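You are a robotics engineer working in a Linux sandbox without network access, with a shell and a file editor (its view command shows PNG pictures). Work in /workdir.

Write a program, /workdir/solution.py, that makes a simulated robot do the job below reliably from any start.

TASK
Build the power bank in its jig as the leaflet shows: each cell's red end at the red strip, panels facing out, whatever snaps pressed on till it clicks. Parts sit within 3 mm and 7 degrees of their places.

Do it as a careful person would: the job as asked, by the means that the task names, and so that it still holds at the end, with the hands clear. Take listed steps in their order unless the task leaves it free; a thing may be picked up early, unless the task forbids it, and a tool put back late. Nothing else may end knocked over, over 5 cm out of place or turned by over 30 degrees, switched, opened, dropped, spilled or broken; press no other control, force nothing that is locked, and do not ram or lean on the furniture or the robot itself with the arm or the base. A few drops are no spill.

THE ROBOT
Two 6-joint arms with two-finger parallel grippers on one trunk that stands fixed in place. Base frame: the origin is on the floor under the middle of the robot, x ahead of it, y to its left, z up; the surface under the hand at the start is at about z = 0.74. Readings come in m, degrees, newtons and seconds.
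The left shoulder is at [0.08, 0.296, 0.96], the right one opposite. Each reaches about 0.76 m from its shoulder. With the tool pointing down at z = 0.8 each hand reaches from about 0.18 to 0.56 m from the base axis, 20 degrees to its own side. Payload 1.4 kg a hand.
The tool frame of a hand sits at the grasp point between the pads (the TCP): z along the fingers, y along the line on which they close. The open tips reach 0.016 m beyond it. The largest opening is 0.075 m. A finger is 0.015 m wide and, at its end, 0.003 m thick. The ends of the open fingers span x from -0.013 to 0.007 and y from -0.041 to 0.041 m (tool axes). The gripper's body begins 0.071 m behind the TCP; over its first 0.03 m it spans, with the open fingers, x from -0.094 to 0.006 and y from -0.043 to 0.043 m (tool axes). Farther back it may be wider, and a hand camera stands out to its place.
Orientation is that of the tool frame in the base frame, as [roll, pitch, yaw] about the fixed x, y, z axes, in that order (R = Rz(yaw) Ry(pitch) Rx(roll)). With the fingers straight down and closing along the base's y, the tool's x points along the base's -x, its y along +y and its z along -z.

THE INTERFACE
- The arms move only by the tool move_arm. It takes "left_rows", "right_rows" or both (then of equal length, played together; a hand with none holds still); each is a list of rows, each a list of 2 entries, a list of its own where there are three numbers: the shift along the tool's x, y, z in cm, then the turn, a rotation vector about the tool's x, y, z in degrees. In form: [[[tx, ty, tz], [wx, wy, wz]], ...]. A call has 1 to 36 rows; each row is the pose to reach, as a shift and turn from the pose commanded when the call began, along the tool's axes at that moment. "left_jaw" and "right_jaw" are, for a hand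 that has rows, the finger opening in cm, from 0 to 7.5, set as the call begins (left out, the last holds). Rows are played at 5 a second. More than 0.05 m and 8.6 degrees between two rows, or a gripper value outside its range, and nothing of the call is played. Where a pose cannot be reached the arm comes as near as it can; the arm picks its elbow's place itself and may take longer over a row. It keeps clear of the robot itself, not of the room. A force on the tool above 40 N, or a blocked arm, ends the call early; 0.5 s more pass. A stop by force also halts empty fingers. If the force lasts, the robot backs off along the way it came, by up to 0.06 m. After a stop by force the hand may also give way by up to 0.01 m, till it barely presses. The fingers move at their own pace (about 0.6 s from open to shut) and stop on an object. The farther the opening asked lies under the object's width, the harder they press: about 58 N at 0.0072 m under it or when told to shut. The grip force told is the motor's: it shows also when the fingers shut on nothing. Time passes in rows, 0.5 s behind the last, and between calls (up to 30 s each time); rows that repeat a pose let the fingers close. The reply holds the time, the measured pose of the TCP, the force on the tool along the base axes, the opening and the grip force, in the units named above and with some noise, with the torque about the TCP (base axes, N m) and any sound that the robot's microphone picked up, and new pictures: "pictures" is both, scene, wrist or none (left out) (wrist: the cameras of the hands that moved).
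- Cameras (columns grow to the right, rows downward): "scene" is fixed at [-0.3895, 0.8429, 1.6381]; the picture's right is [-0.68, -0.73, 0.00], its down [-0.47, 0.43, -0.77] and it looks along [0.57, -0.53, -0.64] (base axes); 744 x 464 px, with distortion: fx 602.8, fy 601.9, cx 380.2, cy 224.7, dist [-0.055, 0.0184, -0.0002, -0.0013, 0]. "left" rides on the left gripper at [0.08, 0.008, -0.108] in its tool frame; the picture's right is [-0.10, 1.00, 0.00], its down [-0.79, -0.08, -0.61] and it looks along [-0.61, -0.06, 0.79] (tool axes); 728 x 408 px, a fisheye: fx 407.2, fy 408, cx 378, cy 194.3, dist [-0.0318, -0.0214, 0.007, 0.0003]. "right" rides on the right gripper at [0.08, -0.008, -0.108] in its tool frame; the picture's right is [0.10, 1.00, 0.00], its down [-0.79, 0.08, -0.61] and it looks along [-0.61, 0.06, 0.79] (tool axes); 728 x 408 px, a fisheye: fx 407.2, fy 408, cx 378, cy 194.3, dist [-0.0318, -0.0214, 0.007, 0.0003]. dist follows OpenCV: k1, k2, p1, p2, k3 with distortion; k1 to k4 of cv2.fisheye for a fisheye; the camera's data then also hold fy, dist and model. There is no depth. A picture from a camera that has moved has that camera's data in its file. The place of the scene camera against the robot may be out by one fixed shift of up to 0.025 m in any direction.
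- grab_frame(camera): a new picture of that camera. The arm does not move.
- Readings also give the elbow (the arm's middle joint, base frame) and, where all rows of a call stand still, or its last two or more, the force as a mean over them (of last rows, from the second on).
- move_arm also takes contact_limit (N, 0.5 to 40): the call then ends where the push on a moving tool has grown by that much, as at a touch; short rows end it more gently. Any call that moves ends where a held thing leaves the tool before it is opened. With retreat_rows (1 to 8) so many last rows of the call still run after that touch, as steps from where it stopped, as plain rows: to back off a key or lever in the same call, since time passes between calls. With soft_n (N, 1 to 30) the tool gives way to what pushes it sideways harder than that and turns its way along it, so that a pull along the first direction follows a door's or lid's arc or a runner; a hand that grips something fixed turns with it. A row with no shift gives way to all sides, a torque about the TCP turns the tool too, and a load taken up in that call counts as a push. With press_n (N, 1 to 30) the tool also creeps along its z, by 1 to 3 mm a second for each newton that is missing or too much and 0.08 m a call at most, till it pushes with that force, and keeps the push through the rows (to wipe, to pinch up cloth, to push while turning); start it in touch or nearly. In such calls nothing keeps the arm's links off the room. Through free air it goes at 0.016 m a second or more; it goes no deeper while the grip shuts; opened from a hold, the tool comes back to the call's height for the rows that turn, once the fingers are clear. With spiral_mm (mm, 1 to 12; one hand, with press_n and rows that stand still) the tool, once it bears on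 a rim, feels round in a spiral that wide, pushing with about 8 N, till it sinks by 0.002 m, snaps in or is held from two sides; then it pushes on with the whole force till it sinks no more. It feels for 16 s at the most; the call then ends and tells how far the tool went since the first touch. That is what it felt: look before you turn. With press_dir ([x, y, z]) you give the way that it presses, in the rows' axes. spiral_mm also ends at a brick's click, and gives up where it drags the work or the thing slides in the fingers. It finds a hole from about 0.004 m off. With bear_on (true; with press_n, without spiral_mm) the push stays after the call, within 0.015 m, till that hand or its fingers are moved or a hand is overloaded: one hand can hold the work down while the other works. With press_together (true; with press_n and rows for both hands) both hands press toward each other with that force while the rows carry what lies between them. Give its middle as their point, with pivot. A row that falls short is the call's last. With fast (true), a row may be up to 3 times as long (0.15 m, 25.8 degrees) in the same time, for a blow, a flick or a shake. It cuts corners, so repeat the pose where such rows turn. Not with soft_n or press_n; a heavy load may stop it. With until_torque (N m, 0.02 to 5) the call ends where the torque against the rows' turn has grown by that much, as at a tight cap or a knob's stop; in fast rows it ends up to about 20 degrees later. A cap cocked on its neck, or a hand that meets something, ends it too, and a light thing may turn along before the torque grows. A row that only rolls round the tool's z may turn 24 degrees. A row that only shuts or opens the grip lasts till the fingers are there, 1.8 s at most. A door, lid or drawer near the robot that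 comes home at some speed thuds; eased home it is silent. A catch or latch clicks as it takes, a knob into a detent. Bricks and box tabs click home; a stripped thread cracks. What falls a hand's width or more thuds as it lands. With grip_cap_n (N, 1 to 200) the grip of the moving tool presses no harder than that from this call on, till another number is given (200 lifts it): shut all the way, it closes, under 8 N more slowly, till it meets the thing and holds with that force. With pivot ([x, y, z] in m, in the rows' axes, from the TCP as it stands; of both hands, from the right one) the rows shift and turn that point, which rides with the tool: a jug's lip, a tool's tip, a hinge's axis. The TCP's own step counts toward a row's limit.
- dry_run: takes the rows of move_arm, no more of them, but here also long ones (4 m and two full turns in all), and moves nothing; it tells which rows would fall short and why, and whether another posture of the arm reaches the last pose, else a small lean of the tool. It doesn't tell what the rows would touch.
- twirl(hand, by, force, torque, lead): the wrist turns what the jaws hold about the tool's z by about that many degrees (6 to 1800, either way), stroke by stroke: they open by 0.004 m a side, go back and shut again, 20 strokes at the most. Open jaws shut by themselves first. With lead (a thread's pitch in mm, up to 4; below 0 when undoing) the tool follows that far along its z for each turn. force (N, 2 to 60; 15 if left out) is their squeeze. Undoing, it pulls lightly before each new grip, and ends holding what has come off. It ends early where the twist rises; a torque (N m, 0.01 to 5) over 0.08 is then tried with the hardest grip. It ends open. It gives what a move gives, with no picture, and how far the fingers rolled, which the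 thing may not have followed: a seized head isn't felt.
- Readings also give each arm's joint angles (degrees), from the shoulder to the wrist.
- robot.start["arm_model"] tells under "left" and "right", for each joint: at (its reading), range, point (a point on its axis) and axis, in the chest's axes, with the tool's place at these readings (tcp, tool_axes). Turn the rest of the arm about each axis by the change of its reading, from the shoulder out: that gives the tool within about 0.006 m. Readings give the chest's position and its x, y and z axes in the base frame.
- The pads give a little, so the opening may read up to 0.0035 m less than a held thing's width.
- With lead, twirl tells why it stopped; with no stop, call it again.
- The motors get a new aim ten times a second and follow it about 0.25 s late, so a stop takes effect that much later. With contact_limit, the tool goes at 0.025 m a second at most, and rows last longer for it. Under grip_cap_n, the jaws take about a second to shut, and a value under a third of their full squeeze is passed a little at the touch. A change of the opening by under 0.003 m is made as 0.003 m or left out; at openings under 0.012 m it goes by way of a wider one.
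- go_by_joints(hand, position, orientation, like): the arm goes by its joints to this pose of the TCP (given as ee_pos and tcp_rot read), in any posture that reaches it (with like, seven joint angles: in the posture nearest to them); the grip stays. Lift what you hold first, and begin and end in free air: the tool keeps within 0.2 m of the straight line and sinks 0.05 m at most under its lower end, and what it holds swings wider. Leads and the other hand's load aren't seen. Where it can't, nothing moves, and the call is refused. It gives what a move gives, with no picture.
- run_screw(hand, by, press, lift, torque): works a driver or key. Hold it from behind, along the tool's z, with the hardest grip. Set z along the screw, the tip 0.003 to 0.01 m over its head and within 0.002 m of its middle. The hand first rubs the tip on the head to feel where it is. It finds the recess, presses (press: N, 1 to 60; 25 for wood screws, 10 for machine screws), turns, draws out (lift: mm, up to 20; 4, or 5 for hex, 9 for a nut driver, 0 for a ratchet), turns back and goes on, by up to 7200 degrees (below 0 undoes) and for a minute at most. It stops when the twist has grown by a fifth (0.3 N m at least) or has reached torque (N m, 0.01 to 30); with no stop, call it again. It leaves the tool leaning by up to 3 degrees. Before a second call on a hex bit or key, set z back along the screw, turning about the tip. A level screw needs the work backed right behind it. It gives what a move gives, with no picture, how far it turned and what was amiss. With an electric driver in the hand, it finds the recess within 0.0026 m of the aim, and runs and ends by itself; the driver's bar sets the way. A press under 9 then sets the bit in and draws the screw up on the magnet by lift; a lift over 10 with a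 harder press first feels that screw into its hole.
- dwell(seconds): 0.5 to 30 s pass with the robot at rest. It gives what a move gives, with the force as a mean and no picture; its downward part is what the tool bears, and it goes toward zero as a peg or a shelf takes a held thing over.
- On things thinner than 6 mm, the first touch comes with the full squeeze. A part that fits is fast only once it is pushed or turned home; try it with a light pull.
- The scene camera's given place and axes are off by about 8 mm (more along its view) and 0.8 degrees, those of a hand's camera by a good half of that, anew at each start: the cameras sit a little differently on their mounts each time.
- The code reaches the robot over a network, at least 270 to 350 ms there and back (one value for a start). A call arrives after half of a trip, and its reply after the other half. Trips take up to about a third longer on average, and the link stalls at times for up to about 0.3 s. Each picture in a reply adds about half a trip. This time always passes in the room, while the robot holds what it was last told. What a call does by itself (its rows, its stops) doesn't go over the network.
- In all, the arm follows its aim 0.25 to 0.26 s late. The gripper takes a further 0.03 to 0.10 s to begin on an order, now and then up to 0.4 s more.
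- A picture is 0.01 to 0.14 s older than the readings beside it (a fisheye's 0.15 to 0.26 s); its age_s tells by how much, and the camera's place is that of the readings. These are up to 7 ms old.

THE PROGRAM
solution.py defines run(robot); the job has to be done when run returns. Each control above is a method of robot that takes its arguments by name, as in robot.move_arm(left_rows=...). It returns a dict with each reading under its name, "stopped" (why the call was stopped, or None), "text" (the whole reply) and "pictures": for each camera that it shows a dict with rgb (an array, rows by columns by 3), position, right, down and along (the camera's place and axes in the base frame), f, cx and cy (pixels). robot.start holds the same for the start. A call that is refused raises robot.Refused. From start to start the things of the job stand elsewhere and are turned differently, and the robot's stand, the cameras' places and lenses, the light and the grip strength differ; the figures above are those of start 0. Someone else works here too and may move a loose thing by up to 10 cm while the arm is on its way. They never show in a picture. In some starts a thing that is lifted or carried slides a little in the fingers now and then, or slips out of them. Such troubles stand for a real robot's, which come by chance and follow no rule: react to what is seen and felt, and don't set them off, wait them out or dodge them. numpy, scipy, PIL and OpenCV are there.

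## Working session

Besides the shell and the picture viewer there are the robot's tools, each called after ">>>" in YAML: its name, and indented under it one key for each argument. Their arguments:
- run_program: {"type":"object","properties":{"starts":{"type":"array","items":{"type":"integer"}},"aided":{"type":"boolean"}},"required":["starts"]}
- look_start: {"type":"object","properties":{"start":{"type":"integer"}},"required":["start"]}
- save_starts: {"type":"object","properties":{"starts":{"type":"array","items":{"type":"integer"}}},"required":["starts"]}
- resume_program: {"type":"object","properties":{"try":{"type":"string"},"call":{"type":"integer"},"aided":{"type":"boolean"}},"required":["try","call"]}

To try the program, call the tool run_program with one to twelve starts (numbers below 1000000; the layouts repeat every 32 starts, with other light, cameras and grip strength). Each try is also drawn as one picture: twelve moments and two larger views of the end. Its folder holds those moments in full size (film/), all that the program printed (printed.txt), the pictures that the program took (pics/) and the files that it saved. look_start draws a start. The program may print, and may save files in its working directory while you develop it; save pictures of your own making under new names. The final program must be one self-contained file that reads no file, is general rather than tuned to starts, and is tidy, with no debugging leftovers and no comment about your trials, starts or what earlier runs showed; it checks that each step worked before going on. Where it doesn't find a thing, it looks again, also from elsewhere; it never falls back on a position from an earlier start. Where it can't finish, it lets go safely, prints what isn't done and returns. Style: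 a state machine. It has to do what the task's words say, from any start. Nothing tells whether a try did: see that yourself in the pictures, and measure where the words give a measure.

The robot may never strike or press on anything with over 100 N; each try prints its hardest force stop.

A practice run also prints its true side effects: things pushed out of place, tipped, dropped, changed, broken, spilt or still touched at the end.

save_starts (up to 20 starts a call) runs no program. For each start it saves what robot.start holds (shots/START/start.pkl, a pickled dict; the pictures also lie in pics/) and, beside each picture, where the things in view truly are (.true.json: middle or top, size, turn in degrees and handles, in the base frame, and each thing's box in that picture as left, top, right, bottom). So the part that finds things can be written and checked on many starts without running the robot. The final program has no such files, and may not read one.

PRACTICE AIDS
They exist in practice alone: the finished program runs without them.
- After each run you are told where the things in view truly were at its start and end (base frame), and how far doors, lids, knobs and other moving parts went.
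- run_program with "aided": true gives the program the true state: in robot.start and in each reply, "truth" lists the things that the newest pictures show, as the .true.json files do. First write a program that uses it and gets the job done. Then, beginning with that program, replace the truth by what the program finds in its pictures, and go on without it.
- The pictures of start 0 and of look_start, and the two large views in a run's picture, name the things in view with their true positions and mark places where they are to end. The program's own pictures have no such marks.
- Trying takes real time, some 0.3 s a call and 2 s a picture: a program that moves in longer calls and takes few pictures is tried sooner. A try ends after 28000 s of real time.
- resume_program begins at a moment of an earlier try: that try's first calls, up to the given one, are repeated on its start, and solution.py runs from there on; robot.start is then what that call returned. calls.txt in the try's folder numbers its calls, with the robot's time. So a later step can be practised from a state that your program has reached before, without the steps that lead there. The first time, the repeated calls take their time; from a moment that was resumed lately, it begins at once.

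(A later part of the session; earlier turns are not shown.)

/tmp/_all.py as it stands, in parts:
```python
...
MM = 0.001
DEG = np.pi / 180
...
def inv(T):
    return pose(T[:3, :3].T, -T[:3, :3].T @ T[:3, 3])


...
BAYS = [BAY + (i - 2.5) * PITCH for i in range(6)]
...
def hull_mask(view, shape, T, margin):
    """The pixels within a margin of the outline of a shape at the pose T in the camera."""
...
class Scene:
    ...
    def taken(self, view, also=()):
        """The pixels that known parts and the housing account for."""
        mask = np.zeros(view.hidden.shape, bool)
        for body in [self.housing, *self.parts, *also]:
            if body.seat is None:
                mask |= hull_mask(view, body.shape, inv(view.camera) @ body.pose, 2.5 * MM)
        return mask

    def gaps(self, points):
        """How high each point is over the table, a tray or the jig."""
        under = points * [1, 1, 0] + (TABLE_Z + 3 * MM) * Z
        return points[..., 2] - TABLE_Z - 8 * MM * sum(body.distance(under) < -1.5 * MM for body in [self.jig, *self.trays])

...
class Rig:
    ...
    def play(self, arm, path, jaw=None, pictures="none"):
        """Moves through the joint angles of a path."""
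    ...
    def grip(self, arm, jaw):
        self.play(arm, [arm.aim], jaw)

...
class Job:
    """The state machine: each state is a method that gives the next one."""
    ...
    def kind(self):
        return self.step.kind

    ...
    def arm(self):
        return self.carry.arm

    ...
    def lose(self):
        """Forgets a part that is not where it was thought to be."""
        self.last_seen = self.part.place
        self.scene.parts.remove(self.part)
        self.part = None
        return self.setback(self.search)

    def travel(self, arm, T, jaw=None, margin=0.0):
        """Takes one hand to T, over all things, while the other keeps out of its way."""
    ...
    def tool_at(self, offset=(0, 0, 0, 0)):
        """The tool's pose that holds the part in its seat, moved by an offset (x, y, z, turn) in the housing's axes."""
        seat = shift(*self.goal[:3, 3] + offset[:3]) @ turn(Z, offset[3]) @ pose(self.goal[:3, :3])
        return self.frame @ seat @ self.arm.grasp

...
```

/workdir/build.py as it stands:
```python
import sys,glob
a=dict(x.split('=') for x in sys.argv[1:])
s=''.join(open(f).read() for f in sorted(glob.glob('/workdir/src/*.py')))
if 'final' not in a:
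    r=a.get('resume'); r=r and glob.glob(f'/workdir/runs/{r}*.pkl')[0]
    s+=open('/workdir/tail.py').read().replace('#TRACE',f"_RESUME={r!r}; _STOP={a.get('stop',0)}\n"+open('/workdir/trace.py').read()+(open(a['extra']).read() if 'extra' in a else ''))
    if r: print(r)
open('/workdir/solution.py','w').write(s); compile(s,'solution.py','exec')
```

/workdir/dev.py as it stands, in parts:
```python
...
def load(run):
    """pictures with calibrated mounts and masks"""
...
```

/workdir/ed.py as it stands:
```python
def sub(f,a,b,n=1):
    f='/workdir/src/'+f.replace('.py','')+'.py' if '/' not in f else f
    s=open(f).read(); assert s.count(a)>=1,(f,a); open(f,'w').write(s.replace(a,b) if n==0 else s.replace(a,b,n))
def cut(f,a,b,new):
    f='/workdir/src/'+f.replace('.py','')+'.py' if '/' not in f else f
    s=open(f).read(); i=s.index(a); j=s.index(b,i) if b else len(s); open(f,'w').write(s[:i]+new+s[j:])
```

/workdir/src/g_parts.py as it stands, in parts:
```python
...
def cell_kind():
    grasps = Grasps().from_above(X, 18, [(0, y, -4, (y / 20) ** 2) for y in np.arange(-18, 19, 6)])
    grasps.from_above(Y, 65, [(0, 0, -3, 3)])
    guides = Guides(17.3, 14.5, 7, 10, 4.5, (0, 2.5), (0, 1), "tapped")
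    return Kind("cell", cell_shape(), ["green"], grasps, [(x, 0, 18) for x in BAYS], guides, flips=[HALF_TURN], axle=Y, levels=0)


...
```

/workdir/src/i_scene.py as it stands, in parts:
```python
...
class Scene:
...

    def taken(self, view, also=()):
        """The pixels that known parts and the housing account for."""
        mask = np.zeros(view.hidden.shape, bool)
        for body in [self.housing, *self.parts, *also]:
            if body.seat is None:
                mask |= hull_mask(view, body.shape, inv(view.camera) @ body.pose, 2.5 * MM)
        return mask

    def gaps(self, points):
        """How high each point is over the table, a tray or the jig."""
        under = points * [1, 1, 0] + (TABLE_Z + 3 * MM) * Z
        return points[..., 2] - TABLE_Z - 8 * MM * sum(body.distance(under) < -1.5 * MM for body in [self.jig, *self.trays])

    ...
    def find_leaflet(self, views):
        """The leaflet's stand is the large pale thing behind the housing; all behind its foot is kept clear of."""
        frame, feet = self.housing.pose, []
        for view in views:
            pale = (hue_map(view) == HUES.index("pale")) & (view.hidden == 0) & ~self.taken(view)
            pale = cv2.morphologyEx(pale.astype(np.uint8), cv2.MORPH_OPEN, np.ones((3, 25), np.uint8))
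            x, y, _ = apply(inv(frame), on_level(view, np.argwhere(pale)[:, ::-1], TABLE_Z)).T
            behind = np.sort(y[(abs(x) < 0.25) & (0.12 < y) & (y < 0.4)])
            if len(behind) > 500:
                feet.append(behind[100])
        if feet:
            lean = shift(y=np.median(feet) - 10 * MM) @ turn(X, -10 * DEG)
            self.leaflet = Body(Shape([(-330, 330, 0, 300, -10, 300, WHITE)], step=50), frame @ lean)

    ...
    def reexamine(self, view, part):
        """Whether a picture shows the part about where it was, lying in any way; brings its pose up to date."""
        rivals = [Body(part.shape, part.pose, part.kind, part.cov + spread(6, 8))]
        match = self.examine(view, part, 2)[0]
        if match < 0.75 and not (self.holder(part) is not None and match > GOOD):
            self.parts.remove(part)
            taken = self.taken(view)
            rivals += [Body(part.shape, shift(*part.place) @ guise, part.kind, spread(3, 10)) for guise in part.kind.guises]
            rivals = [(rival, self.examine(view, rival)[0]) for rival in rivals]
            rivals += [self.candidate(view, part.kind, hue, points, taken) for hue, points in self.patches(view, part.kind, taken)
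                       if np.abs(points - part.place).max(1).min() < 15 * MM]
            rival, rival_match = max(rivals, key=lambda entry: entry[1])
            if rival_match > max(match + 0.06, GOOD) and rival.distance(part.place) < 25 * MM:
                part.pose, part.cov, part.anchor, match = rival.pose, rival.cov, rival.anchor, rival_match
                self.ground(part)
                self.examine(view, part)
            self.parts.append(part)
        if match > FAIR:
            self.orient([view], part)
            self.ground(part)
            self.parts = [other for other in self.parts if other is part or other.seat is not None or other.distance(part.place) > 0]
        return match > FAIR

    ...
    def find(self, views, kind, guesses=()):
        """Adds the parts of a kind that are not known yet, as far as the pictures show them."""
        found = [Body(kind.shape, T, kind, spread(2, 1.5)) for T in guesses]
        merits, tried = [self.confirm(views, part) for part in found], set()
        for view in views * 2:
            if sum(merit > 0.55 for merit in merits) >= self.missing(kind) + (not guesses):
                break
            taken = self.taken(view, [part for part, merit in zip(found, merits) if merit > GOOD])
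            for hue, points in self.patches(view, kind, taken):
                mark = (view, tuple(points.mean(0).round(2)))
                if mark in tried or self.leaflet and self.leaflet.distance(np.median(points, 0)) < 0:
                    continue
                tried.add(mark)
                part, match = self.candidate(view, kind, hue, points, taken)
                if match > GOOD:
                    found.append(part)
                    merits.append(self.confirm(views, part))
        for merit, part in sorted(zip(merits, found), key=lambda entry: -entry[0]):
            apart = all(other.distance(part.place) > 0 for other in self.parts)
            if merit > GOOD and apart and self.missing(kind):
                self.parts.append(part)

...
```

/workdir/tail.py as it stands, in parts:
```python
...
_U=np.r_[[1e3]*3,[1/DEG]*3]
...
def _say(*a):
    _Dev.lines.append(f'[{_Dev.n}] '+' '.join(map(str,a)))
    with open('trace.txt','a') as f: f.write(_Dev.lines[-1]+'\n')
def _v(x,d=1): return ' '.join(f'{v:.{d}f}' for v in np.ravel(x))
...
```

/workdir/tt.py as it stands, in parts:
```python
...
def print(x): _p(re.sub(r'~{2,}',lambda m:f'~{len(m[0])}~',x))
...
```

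```bash
cd /workdir && grep -n "taken(" src/*.py && cat > e1.py <<'E'
from ed import *
cut('i_scene','    def taken(self, view, also=()):','    def gaps(self','''    def taken(self, view, hues, also=()):
        """The pixels that known parts account for, and those of the housing if it has one of these hues."""
        mask, alike = np.zeros(view.hidden.shape, bool), bool({"pale", "black", "red"} & set(hues))
        for body in [self.housing] * alike + self.parts + self.merged + list(also):
            mask |= hull_mask(view, body.shape, inv(view.camera) @ body.pose, 2.5 * MM)
        return mask

''')
sub('i_scene','~self.taken(view)','~self.taken(view, ["pale"])')
sub('i_scene','taken = self.taken(view)\n','taken = self.taken(view, part.kind.hues)\n')
sub('i_scene','taken = self.taken(view, [part for','taken = self.taken(view, kind.hues, [part for')
sub('g_parts','[(x, 0, 18) for x in BAYS]','[(x, 0, 18) for x in BAYS[::-1]]')
E
python3 e1.py; cat > ex/drop.py <<'E'
_ONLY=[0,1,2,3,4,5]
def _setup(job):
    job.steps=[s for i,s in enumerate(job.steps) if i in _ONLY]; job.step=job.steps[0]
MOST_SETBACKS=6
_b=Job.bring; _dropped=[]; _rng=np.random.default_rng(int(_time.time()*1e3)%100000)
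def bring(j):
    if j.kind.name=='cell' and j.step not in _dropped:
        _dropped.append(j.step); arm=j.arm
        off=(-_rng.uniform(0,.06),_rng.normal()*.012,.052,_rng.normal()*12*DEG)
        j.travel(arm,j.tool_at(off)); j.part.pose=arm.held
        j.rig.grip(arm,arm.opening+.006); j.rig.play(arm,[arm.aim]*4); arm.holding=None
        _say('** DROPPED',_v(np.array(off)*_U[:4]))
        return j.lose()
    return _b(j)
Job.bring=bring
E
python3 build.py extra=ex/drop.py
```

```text
src/i_scene.py:28:    def taken(self, view, also=()):
src/i_scene.py:136:            pale = (hue_map(view) == HUES.index("pale")) & (view.hidden == 0) & ~self.taken(view)
src/i_scene.py:187:            taken = self.taken(view)
src/i_scene.py:266:            taken = self.taken(view, [part for part, merit in zip(found, merits) if merit > GOOD])
```

>>> run_program:
  starts: [2,6,13,22]
  aided: true

```text
start 2: the program crashed; ended at 41 s after 24 calls; force stops 0; side effects: none; picture: runs/032_start2/film.png
truly, at the start (base frame, m): black contact strip middle [0.54, 0.352, 0.757], turned -91.0 degrees; red contact strip middle [0.586, 0.351, 0.757], turned -91.0 degrees; white lamp panel middle [0.537, -0.148, 0.76], turned -105.0 degrees; orange port panel middle [0.524, -0.196, 0.76], turned -105.0 degrees; green circuit board middle [0.506, -0.259, 0.761], turned -105.0 degrees; green cell middle [0.494, 0.558, 0.749], turned 0.0 degrees; green cell middle [0.265, 0.402, 0.749], turned 97.0 degrees; green cell middle [0.358, 0.4, 0.749], turned 162.0 degrees; green cell middle [0.49, 0.35, 0.757], turned -122.0 degrees; green cell middle [0.329, 0.306, 0.749], turned 125.0 degrees; green cell middle [0.421, 0.172, 0.749], turned -92.0 degrees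; charge display middle [0.543, -0.408, 0.755], turned -7.0 degrees; yellow cell bar middle [0.578, -0.283, 0.758], turned -105.0 degrees; yellow cell bar middle [0.624, -0.296, 0.758], turned -105.0 degrees; power bank lid middle [0.598, 0.048, 0.762], turned -86.0 degrees; red lamp button middle [0.655, -0.328, 0.747], turned 75.0 degrees
truly, at the end (base frame, m): black contact strip middle [0.54, 0.352, 0.757], turned -91.0 degrees; red contact strip middle [0.586, 0.351, 0.757], turned -91.0 degrees; white lamp panel middle [0.537, -0.148, 0.76], turned -105.0 degrees; orange port panel middle [0.524, -0.196, 0.76], turned -105.0 degrees; green circuit board middle [0.506, -0.259, 0.761], turned -105.0 degrees; green cell middle [0.494, 0.558, 0.749], turned 0.0 degrees; green cell middle [0.265, 0.402, 0.749], turned 97.0 degrees; green cell middle [0.358, 0.4, 0.749], turned 162.0 degrees; green cell middle [0.49, 0.35, 0.757], turned -122.0 degrees; green cell middle [0.329, 0.306, 0.749], turned 125.0 degrees; green cell middle [0.421, 0.172, 0.749], turned -92.0 degrees; charge display middle [0.543, -0.408, 0.755], turned -7.0 degrees; yellow cell bar middle [0.578, -0.283, 0.758], turned -105.0 degrees; yellow cell bar middle [0.624, -0.296, 0.758], turned -105.0 degrees; power bank lid middle [0.598, 0.048, 0.762], turned -86.0 degrees; red lamp button middle [0.655, -0.328, 0.747], turned 75.0 degrees
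Traceback (most recent call last):
  File "solution.py", line 2648, in run
    _Dev.job=job; _setup(job); job.run(state)
                               ~~~~~~~^^^^^^^
  File "solution.py", line 2009, in run
    state = state()
  File "solution.py", line 2580, in new
    _dump(self,name); t=_time.process_time(); r=old(self); _report(self,name,r,_time.process_time()-t); return r
                                                ~~~^^^^^^
  File "solution.py", line 2620, in choose
    r=_ch(j)
  File "solution.py", line 2264, in choose
    waiting, pressable = [step for step in self.steps if not step.part], self.pressable
                                                                         ^^^^^^^^^^^^^^
  File "solution.py", line 2043, in pressable
    lid = [step.kind.name for step in self.steps].index("lid")
ValueError: 'lid' is not in list

start 6: the program crashed; ended at 41 s after 24 calls; force stops 0; side effects: none; picture: runs/032_start6/film.png
truly, at the start (base frame, m): black contact strip middle [0.586, 0.35, 0.757], turned -92.0 degrees; red contact strip middle [0.632, 0.349, 0.757], turned -92.0 degrees; white lamp panel middle [0.498, -0.176, 0.76], turned -89.0 degrees; orange port panel middle [0.499, -0.226, 0.76], turned -89.0 degrees; green circuit board middle [0.5, -0.291, 0.761], turned -89.0 degrees; green cell middle [0.588, 0.572, 0.749], turned 121.0 degrees; green cell middle [0.515, 0.425, 0.758], turned -92.0 degrees; green cell middle [0.513, 0.377, 0.758], turned -92.0 degrees; green cell middle [0.511, 0.329, 0.758], turned -92.0 degrees; green cell middle [0.543, 0.268, 0.758], turned 135.0 degrees; green cell middle [0.477, 0.19, 0.749], turned 53.0 degrees; charge display middle [0.305, -0.068, 0.747], turned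 56.0 degrees; yellow cell bar middle [0.575, -0.294, 0.758], turned -89.0 degrees; yellow cell bar middle [0.623, -0.294, 0.758], turned -89.0 degrees; power bank lid middle [0.719, 0.061, 0.762], turned 86.0 degrees; red lamp button middle [0.592, -0.164, 0.753], turned 152.0 degrees
truly, at the end (base frame, m): black contact strip middle [0.586, 0.35, 0.757], turned -92.0 degrees; red contact strip middle [0.632, 0.349, 0.757], turned -92.0 degrees; white lamp panel middle [0.498, -0.176, 0.76], turned -89.0 degrees; orange port panel middle [0.499, -0.226, 0.76], turned -89.0 degrees; green circuit board middle [0.5, -0.291, 0.761], turned -89.0 degrees; green cell middle [0.588, 0.572, 0.749], turned 121.0 degrees; green cell middle [0.515, 0.425, 0.758], turned -92.0 degrees; green cell middle [0.513, 0.377, 0.758], turned -92.0 degrees; green cell middle [0.511, 0.329, 0.758], turned -92.0 degrees; green cell middle [0.543, 0.268, 0.758], turned 135.0 degrees; green cell middle [0.477, 0.19, 0.749], turned 53.0 degrees; charge display middle [0.305, -0.068, 0.747], turned 56.0 degrees; yellow cell bar middle [0.575, -0.294, 0.758], turned -89.0 degrees; yellow cell bar middle [0.623, -0.294, 0.758], turned -89.0 degrees; power bank lid middle [0.719, 0.061, 0.762], turned 86.0 degrees; red lamp button middle [0.592, -0.164, 0.753], turned 152.0 degrees
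Traceback (most recent call last):
  File "solution.py", line 2648, in run
    _Dev.job=job; _setup(job); job.run(state)
                               ~~~~~~~^^^^^^^
  File "solution.py", line 2009, in run
    state = state()
  File "solution.py", line 2580, in new
    _dump(self,name); t=_time.process_time(); r=old(self); _report(self,name,r,_time.process_time()-t); return r
                                                ~~~^^^^^^
  File "solution.py", line 2620, in choose
    r=_ch(j)
  File "solution.py", line 2264, in choose
    waiting, pressable = [step for step in self.steps if not step.part], self.pressable
                                                                         ^^^^^^^^^^^^^^
  File "solution.py", line 2043, in pressable
    lid = [step.kind.name for step in self.steps].index("lid")
ValueError: 'lid' is not in list

start 13: the program crashed; ended at 42 s after 24 calls; force stops 0; side effects: none; picture: runs/032_start13/film.png
truly, at the start (base frame, m): black contact strip middle [0.596, 0.331, 0.757], turned -92.0 degrees; red contact strip middle [0.642, 0.329, 0.757], turned -92.0 degrees; white lamp panel middle [0.38, -0.184, 0.76], turned -85.0 degrees; orange port panel middle [0.384, -0.233, 0.76], turned -85.0 degrees; green circuit board middle [0.39, -0.298, 0.761], turned -85.0 degrees; green cell middle [0.427, 0.509, 0.749], turned 97.0 degrees; green cell middle [0.38, 0.314, 0.749], turned 48.0 degrees; green cell middle [0.523, 0.357, 0.758], turned -92.0 degrees; green cell middle [0.465, 0.29, 0.755], turned 49.0 degrees; green cell middle [0.52, 0.261, 0.758], turned -92.0 degrees; green cell middle [0.568, 0.218, 0.758], turned -75.0 degrees; charge display middle [0.622, -0.358, 0.747], turned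 -66.0 degrees; yellow cell bar middle [0.465, -0.297, 0.758], turned -85.0 degrees; yellow cell bar middle [0.513, -0.293, 0.758], turned -85.0 degrees; power bank lid middle [0.6, 0.019, 0.762], turned -96.0 degrees; red lamp button middle [0.646, -0.16, 0.745], turned 73.0 degrees
truly, at the end (base frame, m): black contact strip middle [0.596, 0.331, 0.757], turned -92.0 degrees; red contact strip middle [0.642, 0.329, 0.757], turned -92.0 degrees; white lamp panel middle [0.38, -0.184, 0.76], turned -85.0 degrees; orange port panel middle [0.384, -0.233, 0.76], turned -85.0 degrees; green circuit board middle [0.39, -0.298, 0.761], turned -85.0 degrees; green cell middle [0.427, 0.509, 0.749], turned 97.0 degrees; green cell middle [0.38, 0.314, 0.749], turned 48.0 degrees; green cell middle [0.523, 0.357, 0.758], turned -92.0 degrees; green cell middle [0.465, 0.29, 0.755], turned 49.0 degrees; green cell middle [0.52, 0.261, 0.758], turned -92.0 degrees; green cell middle [0.568, 0.218, 0.758], turned -75.0 degrees; charge display middle [0.622, -0.358, 0.747], turned -66.0 degrees; yellow cell bar middle [0.465, -0.297, 0.758], turned -85.0 degrees; yellow cell bar middle [0.513, -0.293, 0.758], turned -85.0 degrees; power bank lid middle [0.6, 0.019, 0.762], turned -96.0 degrees; red lamp button middle [0.646, -0.16, 0.745], turned 73.0 degrees
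Traceback (most recent call last):
  File "solution.py", line 2648, in run
    _Dev.job=job; _setup(job); job.run(state)
                               ~~~~~~~^^^^^^^
  File "solution.py", line 2009, in run
    state = state()
  File "solution.py", line 2580, in new
    _dump(self,name); t=_time.process_time(); r=old(self); _report(self,name,r,_time.process_time()-t); return r
                                                ~~~^^^^^^
  File "solution.py", line 2620, in choose
    r=_ch(j)
  File "solution.py", line 2264, in choose
    waiting, pressable = [step for step in self.steps if not step.part], self.pressable
                                                                         ^^^^^^^^^^^^^^
  File "solution.py", line 2043, in pressable
    lid = [step.kind.name for step in self.steps].index("lid")
ValueError: 'lid' is not in list

start 22: the program crashed; ended at 44 s after 24 calls; force stops 0; side effects: none; picture: runs/032_start22/film.png
truly, at the start (base frame, m): black contact strip middle [0.553, 0.294, 0.757], turned -88.0 degrees; red contact strip middle [0.599, 0.295, 0.757], turned -88.0 degrees; white lamp panel middle [0.415, -0.274, 0.76], turned -110.0 degrees; orange port panel middle [0.398, -0.321, 0.76], turned -110.0 degrees; green circuit board middle [0.377, -0.383, 0.761], turned -110.0 degrees; green cell middle [0.269, 0.297, 0.749], turned -157.0 degrees; green cell middle [0.477, 0.363, 0.758], turned -88.0 degrees; green cell middle [0.478, 0.315, 0.758], turned -88.0 degrees; green cell middle [0.48, 0.267, 0.758], turned -88.0 degrees; green cell middle [0.467, 0.22, 0.759], turned 94.0 degrees; green cell middle [0.308, -0.057, 0.749], turned 98.0 degrees; charge display middle [0.661, -0.423, 0.747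], turned -26.0 degrees; yellow cell bar middle [0.446, -0.412, 0.758], turned -110.0 degrees; yellow cell bar middle [0.491, -0.429, 0.758], turned -110.0 degrees; power bank lid middle [0.599, -0.015, 0.762], turned -98.0 degrees; red lamp button middle [0.557, -0.187, 0.745], turned 2.0 degrees
truly, at the end (base frame, m): black contact strip middle [0.553, 0.294, 0.757], turned -88.0 degrees; red contact strip middle [0.599, 0.295, 0.757], turned -88.0 degrees; white lamp panel middle [0.415, -0.274, 0.76], turned -110.0 degrees; orange port panel middle [0.398, -0.321, 0.76], turned -110.0 degrees; green circuit board middle [0.377, -0.383, 0.761], turned -110.0 degrees; green cell middle [0.269, 0.297, 0.749], turned -157.0 degrees; green cell middle [0.477, 0.363, 0.758], turned -88.0 degrees; green cell middle [0.478, 0.315, 0.758], turned -88.0 degrees; green cell middle [0.48, 0.267, 0.758], turned -88.0 degrees; green cell middle [0.467, 0.22, 0.759], turned 94.0 degrees; green cell middle [0.308, -0.057, 0.749], turned 98.0 degrees; charge display middle [0.661, -0.423, 0.747], turned -26.0 degrees; yellow cell bar middle [0.446, -0.412, 0.758], turned -110.0 degrees; yellow cell bar middle [0.491, -0.429, 0.758], turned -110.0 degrees; power bank lid middle [0.599, -0.015, 0.762], turned -98.0 degrees; red lamp button middle [0.557, -0.187, 0.745], turned 2.0 degrees
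Traceback (most recent call last):
  File "solution.py", line 2648, in run
    _Dev.job=job; _setup(job); job.run(state)
                               ~~~~~~~^^^^^^^
  File "solution.py", line 2009, in run
    state = state()
  File "solution.py", line 2580, in new
    _dump(self,name); t=_time.process_time(); r=old(self); _report(self,name,r,_time.process_time()-t); return r
                                                ~~~^^^^^^
  File "solution.py", line 2620, in choose
    r=_ch(j)
  File "solution.py", line 2264, in choose
    waiting, pressable = [step for step in self.steps if not step.part], self.pressable
                                                                         ^^^^^^^^^^^^^^
  File "solution.py", line 2043, in pressable
    lid = [step.kind.name for step in self.steps].index("lid")
ValueError: 'lid' is not in list
```

```bash
cd /workdir && sed -i '1,3d' ex/drop.py && sed -i 's/MOST_SETBACKS=6/MOST_SETBACKS=4/' ex/drop.py && python3 build.py extra=ex/drop.py stop=8; head -3 ex/drop.py
```

```text
MOST_SETBACKS=4
_b=Job.bring; _dropped=[]; _rng=np.random.default_rng(int(_time.time()*1e3)%100000)
def bring(j):
```

>>> run_program:
  starts: [2,6,13,22]
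  aided: true

```text
start 2: the program ran to its end; ended at 351 s after 169 calls; force stops 0; side effects: none; picture: runs/033_start2/film.png
truly, at the start (base frame, m): black contact strip middle [0.54, 0.352, 0.757], turned -91.0 degrees; red contact strip middle [0.586, 0.351, 0.757], turned -91.0 degrees; white lamp panel middle [0.537, -0.148, 0.76], turned -105.0 degrees; orange port panel middle [0.524, -0.196, 0.76], turned -105.0 degrees; green circuit board middle [0.506, -0.259, 0.761], turned -105.0 degrees; green cell middle [0.494, 0.558, 0.749], turned 0.0 degrees; green cell middle [0.265, 0.402, 0.749], turned 97.0 degrees; green cell middle [0.358, 0.4, 0.749], turned 162.0 degrees; green cell middle [0.49, 0.35, 0.757], turned -122.0 degrees; green cell middle [0.329, 0.306, 0.749], turned 125.0 degrees; green cell middle [0.421, 0.172, 0.749], turned -92.0 degrees; charge display middle [0.543, -0.408, 0.755], turned -7.0 degrees; yellow cell bar middle [0.578, -0.283, 0.758], turned -105.0 degrees; yellow cell bar middle [0.624, -0.296, 0.758], turned -105.0 degrees; power bank lid middle [0.598, 0.048, 0.762], turned -86.0 degrees; red lamp button middle [0.655, -0.328, 0.747], turned 75.0 degrees
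truly, at the end (base frame, m): black contact strip middle [0.436, 0.06, 0.758], turned -90.0 degrees; red contact strip middle [0.505, 0.059, 0.758], turned -90.0 degrees; white lamp panel middle [0.537, -0.148, 0.76], turned -105.0 degrees; orange port panel middle [0.524, -0.196, 0.76], turned -105.0 degrees; green circuit board middle [0.506, -0.259, 0.761], turned -105.0 degrees; green cell middle [0.324, -0.005, 0.749], turned -70.0 degrees; green cell middle [0.265, 0.402, 0.749], turned 97.0 degrees; green cell middle [0.358, 0.4, 0.749], turned 162.0 degrees; green cell middle [0.49, 0.35, 0.757], turned -122.0 degrees; green cell middle [0.329, 0.306, 0.749], turned 125.0 degrees; green cell middle [0.421, 0.172, 0.749], turned -92.0 degrees; charge display middle [0.543, -0.408, 0.755], turned -7.0 degrees; yellow cell bar middle [0.578, -0.283, 0.758], turned -105.0 degrees; yellow cell bar middle [0.624, -0.296, 0.758], turned -105.0 degrees; power bank lid middle [0.598, 0.048, 0.762], turned -86.0 degrees; red lamp button middle [0.655, -0.328, 0.747], turned 75.0 degrees
Not done: cell, cell, cell, cell, cell, cell, circuit board, display, lamp panel, port panel, bar, bar, lid, button

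start 6: the program ran to its end; ended at 1089 s after 555 calls; force stops 0; side effects: none; picture: runs/033_start6/film.png
truly, at the start (base frame, m): black contact strip middle [0.586, 0.35, 0.757], turned -92.0 degrees; red contact strip middle [0.632, 0.349, 0.757], turned -92.0 degrees; white lamp panel middle [0.498, -0.176, 0.76], turned -89.0 degrees; orange port panel middle [0.499, -0.226, 0.76], turned -89.0 degrees; green circuit board middle [0.5, -0.291, 0.761], turned -89.0 degrees; green cell middle [0.588, 0.572, 0.749], turned 121.0 degrees; green cell middle [0.515, 0.425, 0.758], turned -92.0 degrees; green cell middle [0.513, 0.377, 0.758], turned -92.0 degrees; green cell middle [0.511, 0.329, 0.758], turned -92.0 degrees; green cell middle [0.543, 0.268, 0.758], turned 135.0 degrees; green cell middle [0.477, 0.19, 0.749], turned 53.0 degrees; charge display middle [0.305, -0.068, 0.747], turned 56.0 degrees; yellow cell bar middle [0.575, -0.294, 0.758], turned -89.0 degrees; yellow cell bar middle [0.623, -0.294, 0.758], turned -89.0 degrees; power bank lid middle [0.719, 0.061, 0.762], turned 86.0 degrees; red lamp button middle [0.592, -0.164, 0.753], turned 152.0 degrees
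truly, at the end (base frame, m): black contact strip middle [0.487, 0.058, 0.758], turned -90.0 degrees; red contact strip middle [0.556, 0.059, 0.758], turned 90.0 degrees; white lamp panel middle [0.498, -0.176, 0.76], turned -89.0 degrees; orange port panel middle [0.499, -0.226, 0.76], turned -89.0 degrees; green circuit board middle [0.5, -0.291, 0.761], turned -89.0 degrees; green cell middle [0.521, 0.114, 0.758], turned -90.0 degrees; green cell middle [0.522, 0.003, 0.758], turned -90.0 degrees; green cell middle [0.521, 0.025, 0.758], turned -90.0 degrees; green cell middle [0.521, 0.07, 0.758], turned -90.0 degrees; green cell middle [0.521, 0.092, 0.758], turned -90.0 degrees; green cell middle [0.521, 0.048, 0.758], turned -90.0 degrees; charge display middle [0.305, -0.068, 0.747], turned 56.0 degrees; yellow cell bar middle [0.575, -0.294, 0.758], turned -89.0 degrees; yellow cell bar middle [0.623, -0.294, 0.758], turned -89.0 degrees; power bank lid middle [0.719, 0.061, 0.762], turned 86.0 degrees; red lamp button middle [0.592, -0.164, 0.753], turned 152.0 degrees
Not done: cell, cell, cell, cell, cell, cell, circuit board, display, lamp panel, port panel, bar, bar, lid, button, 5 placed but not snapped

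start 13: the program ran to its end; ended at 494 s after 223 calls; force stops 0; side effects: pb shell was pushed out of place; picture: runs/033_start13/film.png
truly, at the start (base frame, m): black contact strip middle [0.596, 0.331, 0.757], turned -92.0 degrees; red contact strip middle [0.642, 0.329, 0.757], turned -92.0 degrees; white lamp panel middle [0.38, -0.184, 0.76], turned -85.0 degrees; orange port panel middle [0.384, -0.233, 0.76], turned -85.0 degrees; green circuit board middle [0.39, -0.298, 0.761], turned -85.0 degrees; green cell middle [0.427, 0.509, 0.749], turned 97.0 degrees; green cell middle [0.38, 0.314, 0.749], turned 48.0 degrees; green cell middle [0.523, 0.357, 0.758], turned -92.0 degrees; green cell middle [0.465, 0.29, 0.755], turned 49.0 degrees; green cell middle [0.52, 0.261, 0.758], turned -92.0 degrees; green cell middle [0.568, 0.218, 0.758], turned -75.0 degrees; charge display middle [0.622, -0.358, 0.747], turned -66.0 degrees; yellow cell bar middle [0.465, -0.297, 0.758], turned -85.0 degrees; yellow cell bar middle [0.513, -0.293, 0.758], turned -85.0 degrees; power bank lid middle [0.6, 0.019, 0.762], turned -96.0 degrees; red lamp button middle [0.646, -0.16, 0.745], turned 73.0 degrees
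truly, at the end (base frame, m): black contact strip middle [0.419, -0.048, 0.758], turned -47.0 degrees; red contact strip middle [0.47, 0.0, 0.763], turned 133.0 degrees; white lamp panel middle [0.38, -0.184, 0.76], turned -85.0 degrees; orange port panel middle [0.384, -0.233, 0.76], turned -85.0 degrees; green circuit board middle [0.39, -0.298, 0.761], turned -85.0 degrees; green cell middle [0.427, 0.509, 0.749], turned 97.0 degrees; green cell middle [0.38, 0.314, 0.749], turned 48.0 degrees; green cell middle [0.52, 0.357, 0.758], turned -92.0 degrees; green cell middle [0.465, 0.075, 0.755], turned -116.0 degrees; green cell middle [0.461, -0.049, 0.772], turned -95.0 degrees; green cell middle [0.324, -0.002, 0.749], turned -50.0 degrees; charge display middle [0.622, -0.358, 0.747], turned -66.0 degrees; yellow cell bar middle [0.465, -0.297, 0.758], turned -85.0 degrees; yellow cell bar middle [0.513, -0.293, 0.758], turned -85.0 degrees; power bank lid middle [0.6, 0.019, 0.762], turned -96.0 degrees; red lamp button middle [0.646, -0.16, 0.745], turned 73.0 degrees
Not done: cell, cell, cell, cell, cell, cell, circuit board, display, lamp panel, port panel, bar, bar, lid, button, 1 placed but not snapped

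start 22: the program ran to its end; ended at 1126 s after 446 calls; force stops 0; side effects: none; picture: runs/033_start22/film.png
truly, at the start (base frame, m): black contact strip middle [0.553, 0.294, 0.757], turned -88.0 degrees; red contact strip middle [0.599, 0.295, 0.757], turned -88.0 degrees; white lamp panel middle [0.415, -0.274, 0.76], turned -110.0 degrees; orange port panel middle [0.398, -0.321, 0.76], turned -110.0 degrees; green circuit board middle [0.377, -0.383, 0.761], turned -110.0 degrees; green cell middle [0.269, 0.297, 0.749], turned -157.0 degrees; green cell middle [0.477, 0.363, 0.758], turned -88.0 degrees; green cell middle [0.478, 0.315, 0.758], turned -88.0 degrees; green cell middle [0.48, 0.267, 0.758], turned -88.0 degrees; green cell middle [0.467, 0.22, 0.759], turned 94.0 degrees; green cell middle [0.308, -0.057, 0.749], turned 98.0 degrees; charge display middle [0.661, -0.423, 0.747], turned -26.0 degrees; yellow cell bar middle [0.446, -0.412, 0.758], turned -110.0 degrees; yellow cell bar middle [0.491, -0.429, 0.758], turned -110.0 degrees; power bank lid middle [0.599, -0.015, 0.762], turned -98.0 degrees; red lamp button middle [0.557, -0.187, 0.745], turned 2.0 degrees
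truly, at the end (base frame, m): black contact strip middle [0.438, -0.044, 0.758], turned -90.0 degrees; red contact strip middle [0.508, -0.043, 0.758], turned -90.0 degrees; white lamp panel middle [0.415, -0.274, 0.76], turned -110.0 degrees; orange port panel middle [0.398, -0.321, 0.76], turned -110.0 degrees; green circuit board middle [0.377, -0.383, 0.761], turned -110.0 degrees; green cell middle [0.473, -0.099, 0.758], turned -90.0 degrees; green cell middle [0.473, -0.077, 0.758], turned -90.0 degrees; green cell middle [0.472, -0.054, 0.758], turned -90.0 degrees; green cell middle [0.495, -0.013, 0.771], turned -78.0 degrees; green cell middle [0.473, 0.013, 0.758], turned -90.0 degrees; green cell middle [0.473, -0.032, 0.758], turned -90.0 degrees; charge display middle [0.661, -0.423, 0.747], turned -26.0 degrees; yellow cell bar middle [0.446, -0.412, 0.758], turned -110.0 degrees; yellow cell bar middle [0.491, -0.429, 0.758], turned -110.0 degrees; power bank lid middle [0.599, -0.015, 0.762], turned -98.0 degrees; red lamp button middle [0.557, -0.187, 0.745], turned 2.0 degrees
Not done: cell, cell, cell, cell, cell, cell, circuit board, display, lamp panel, port panel, bar, bar, lid, button, 3 placed but not snapped
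```

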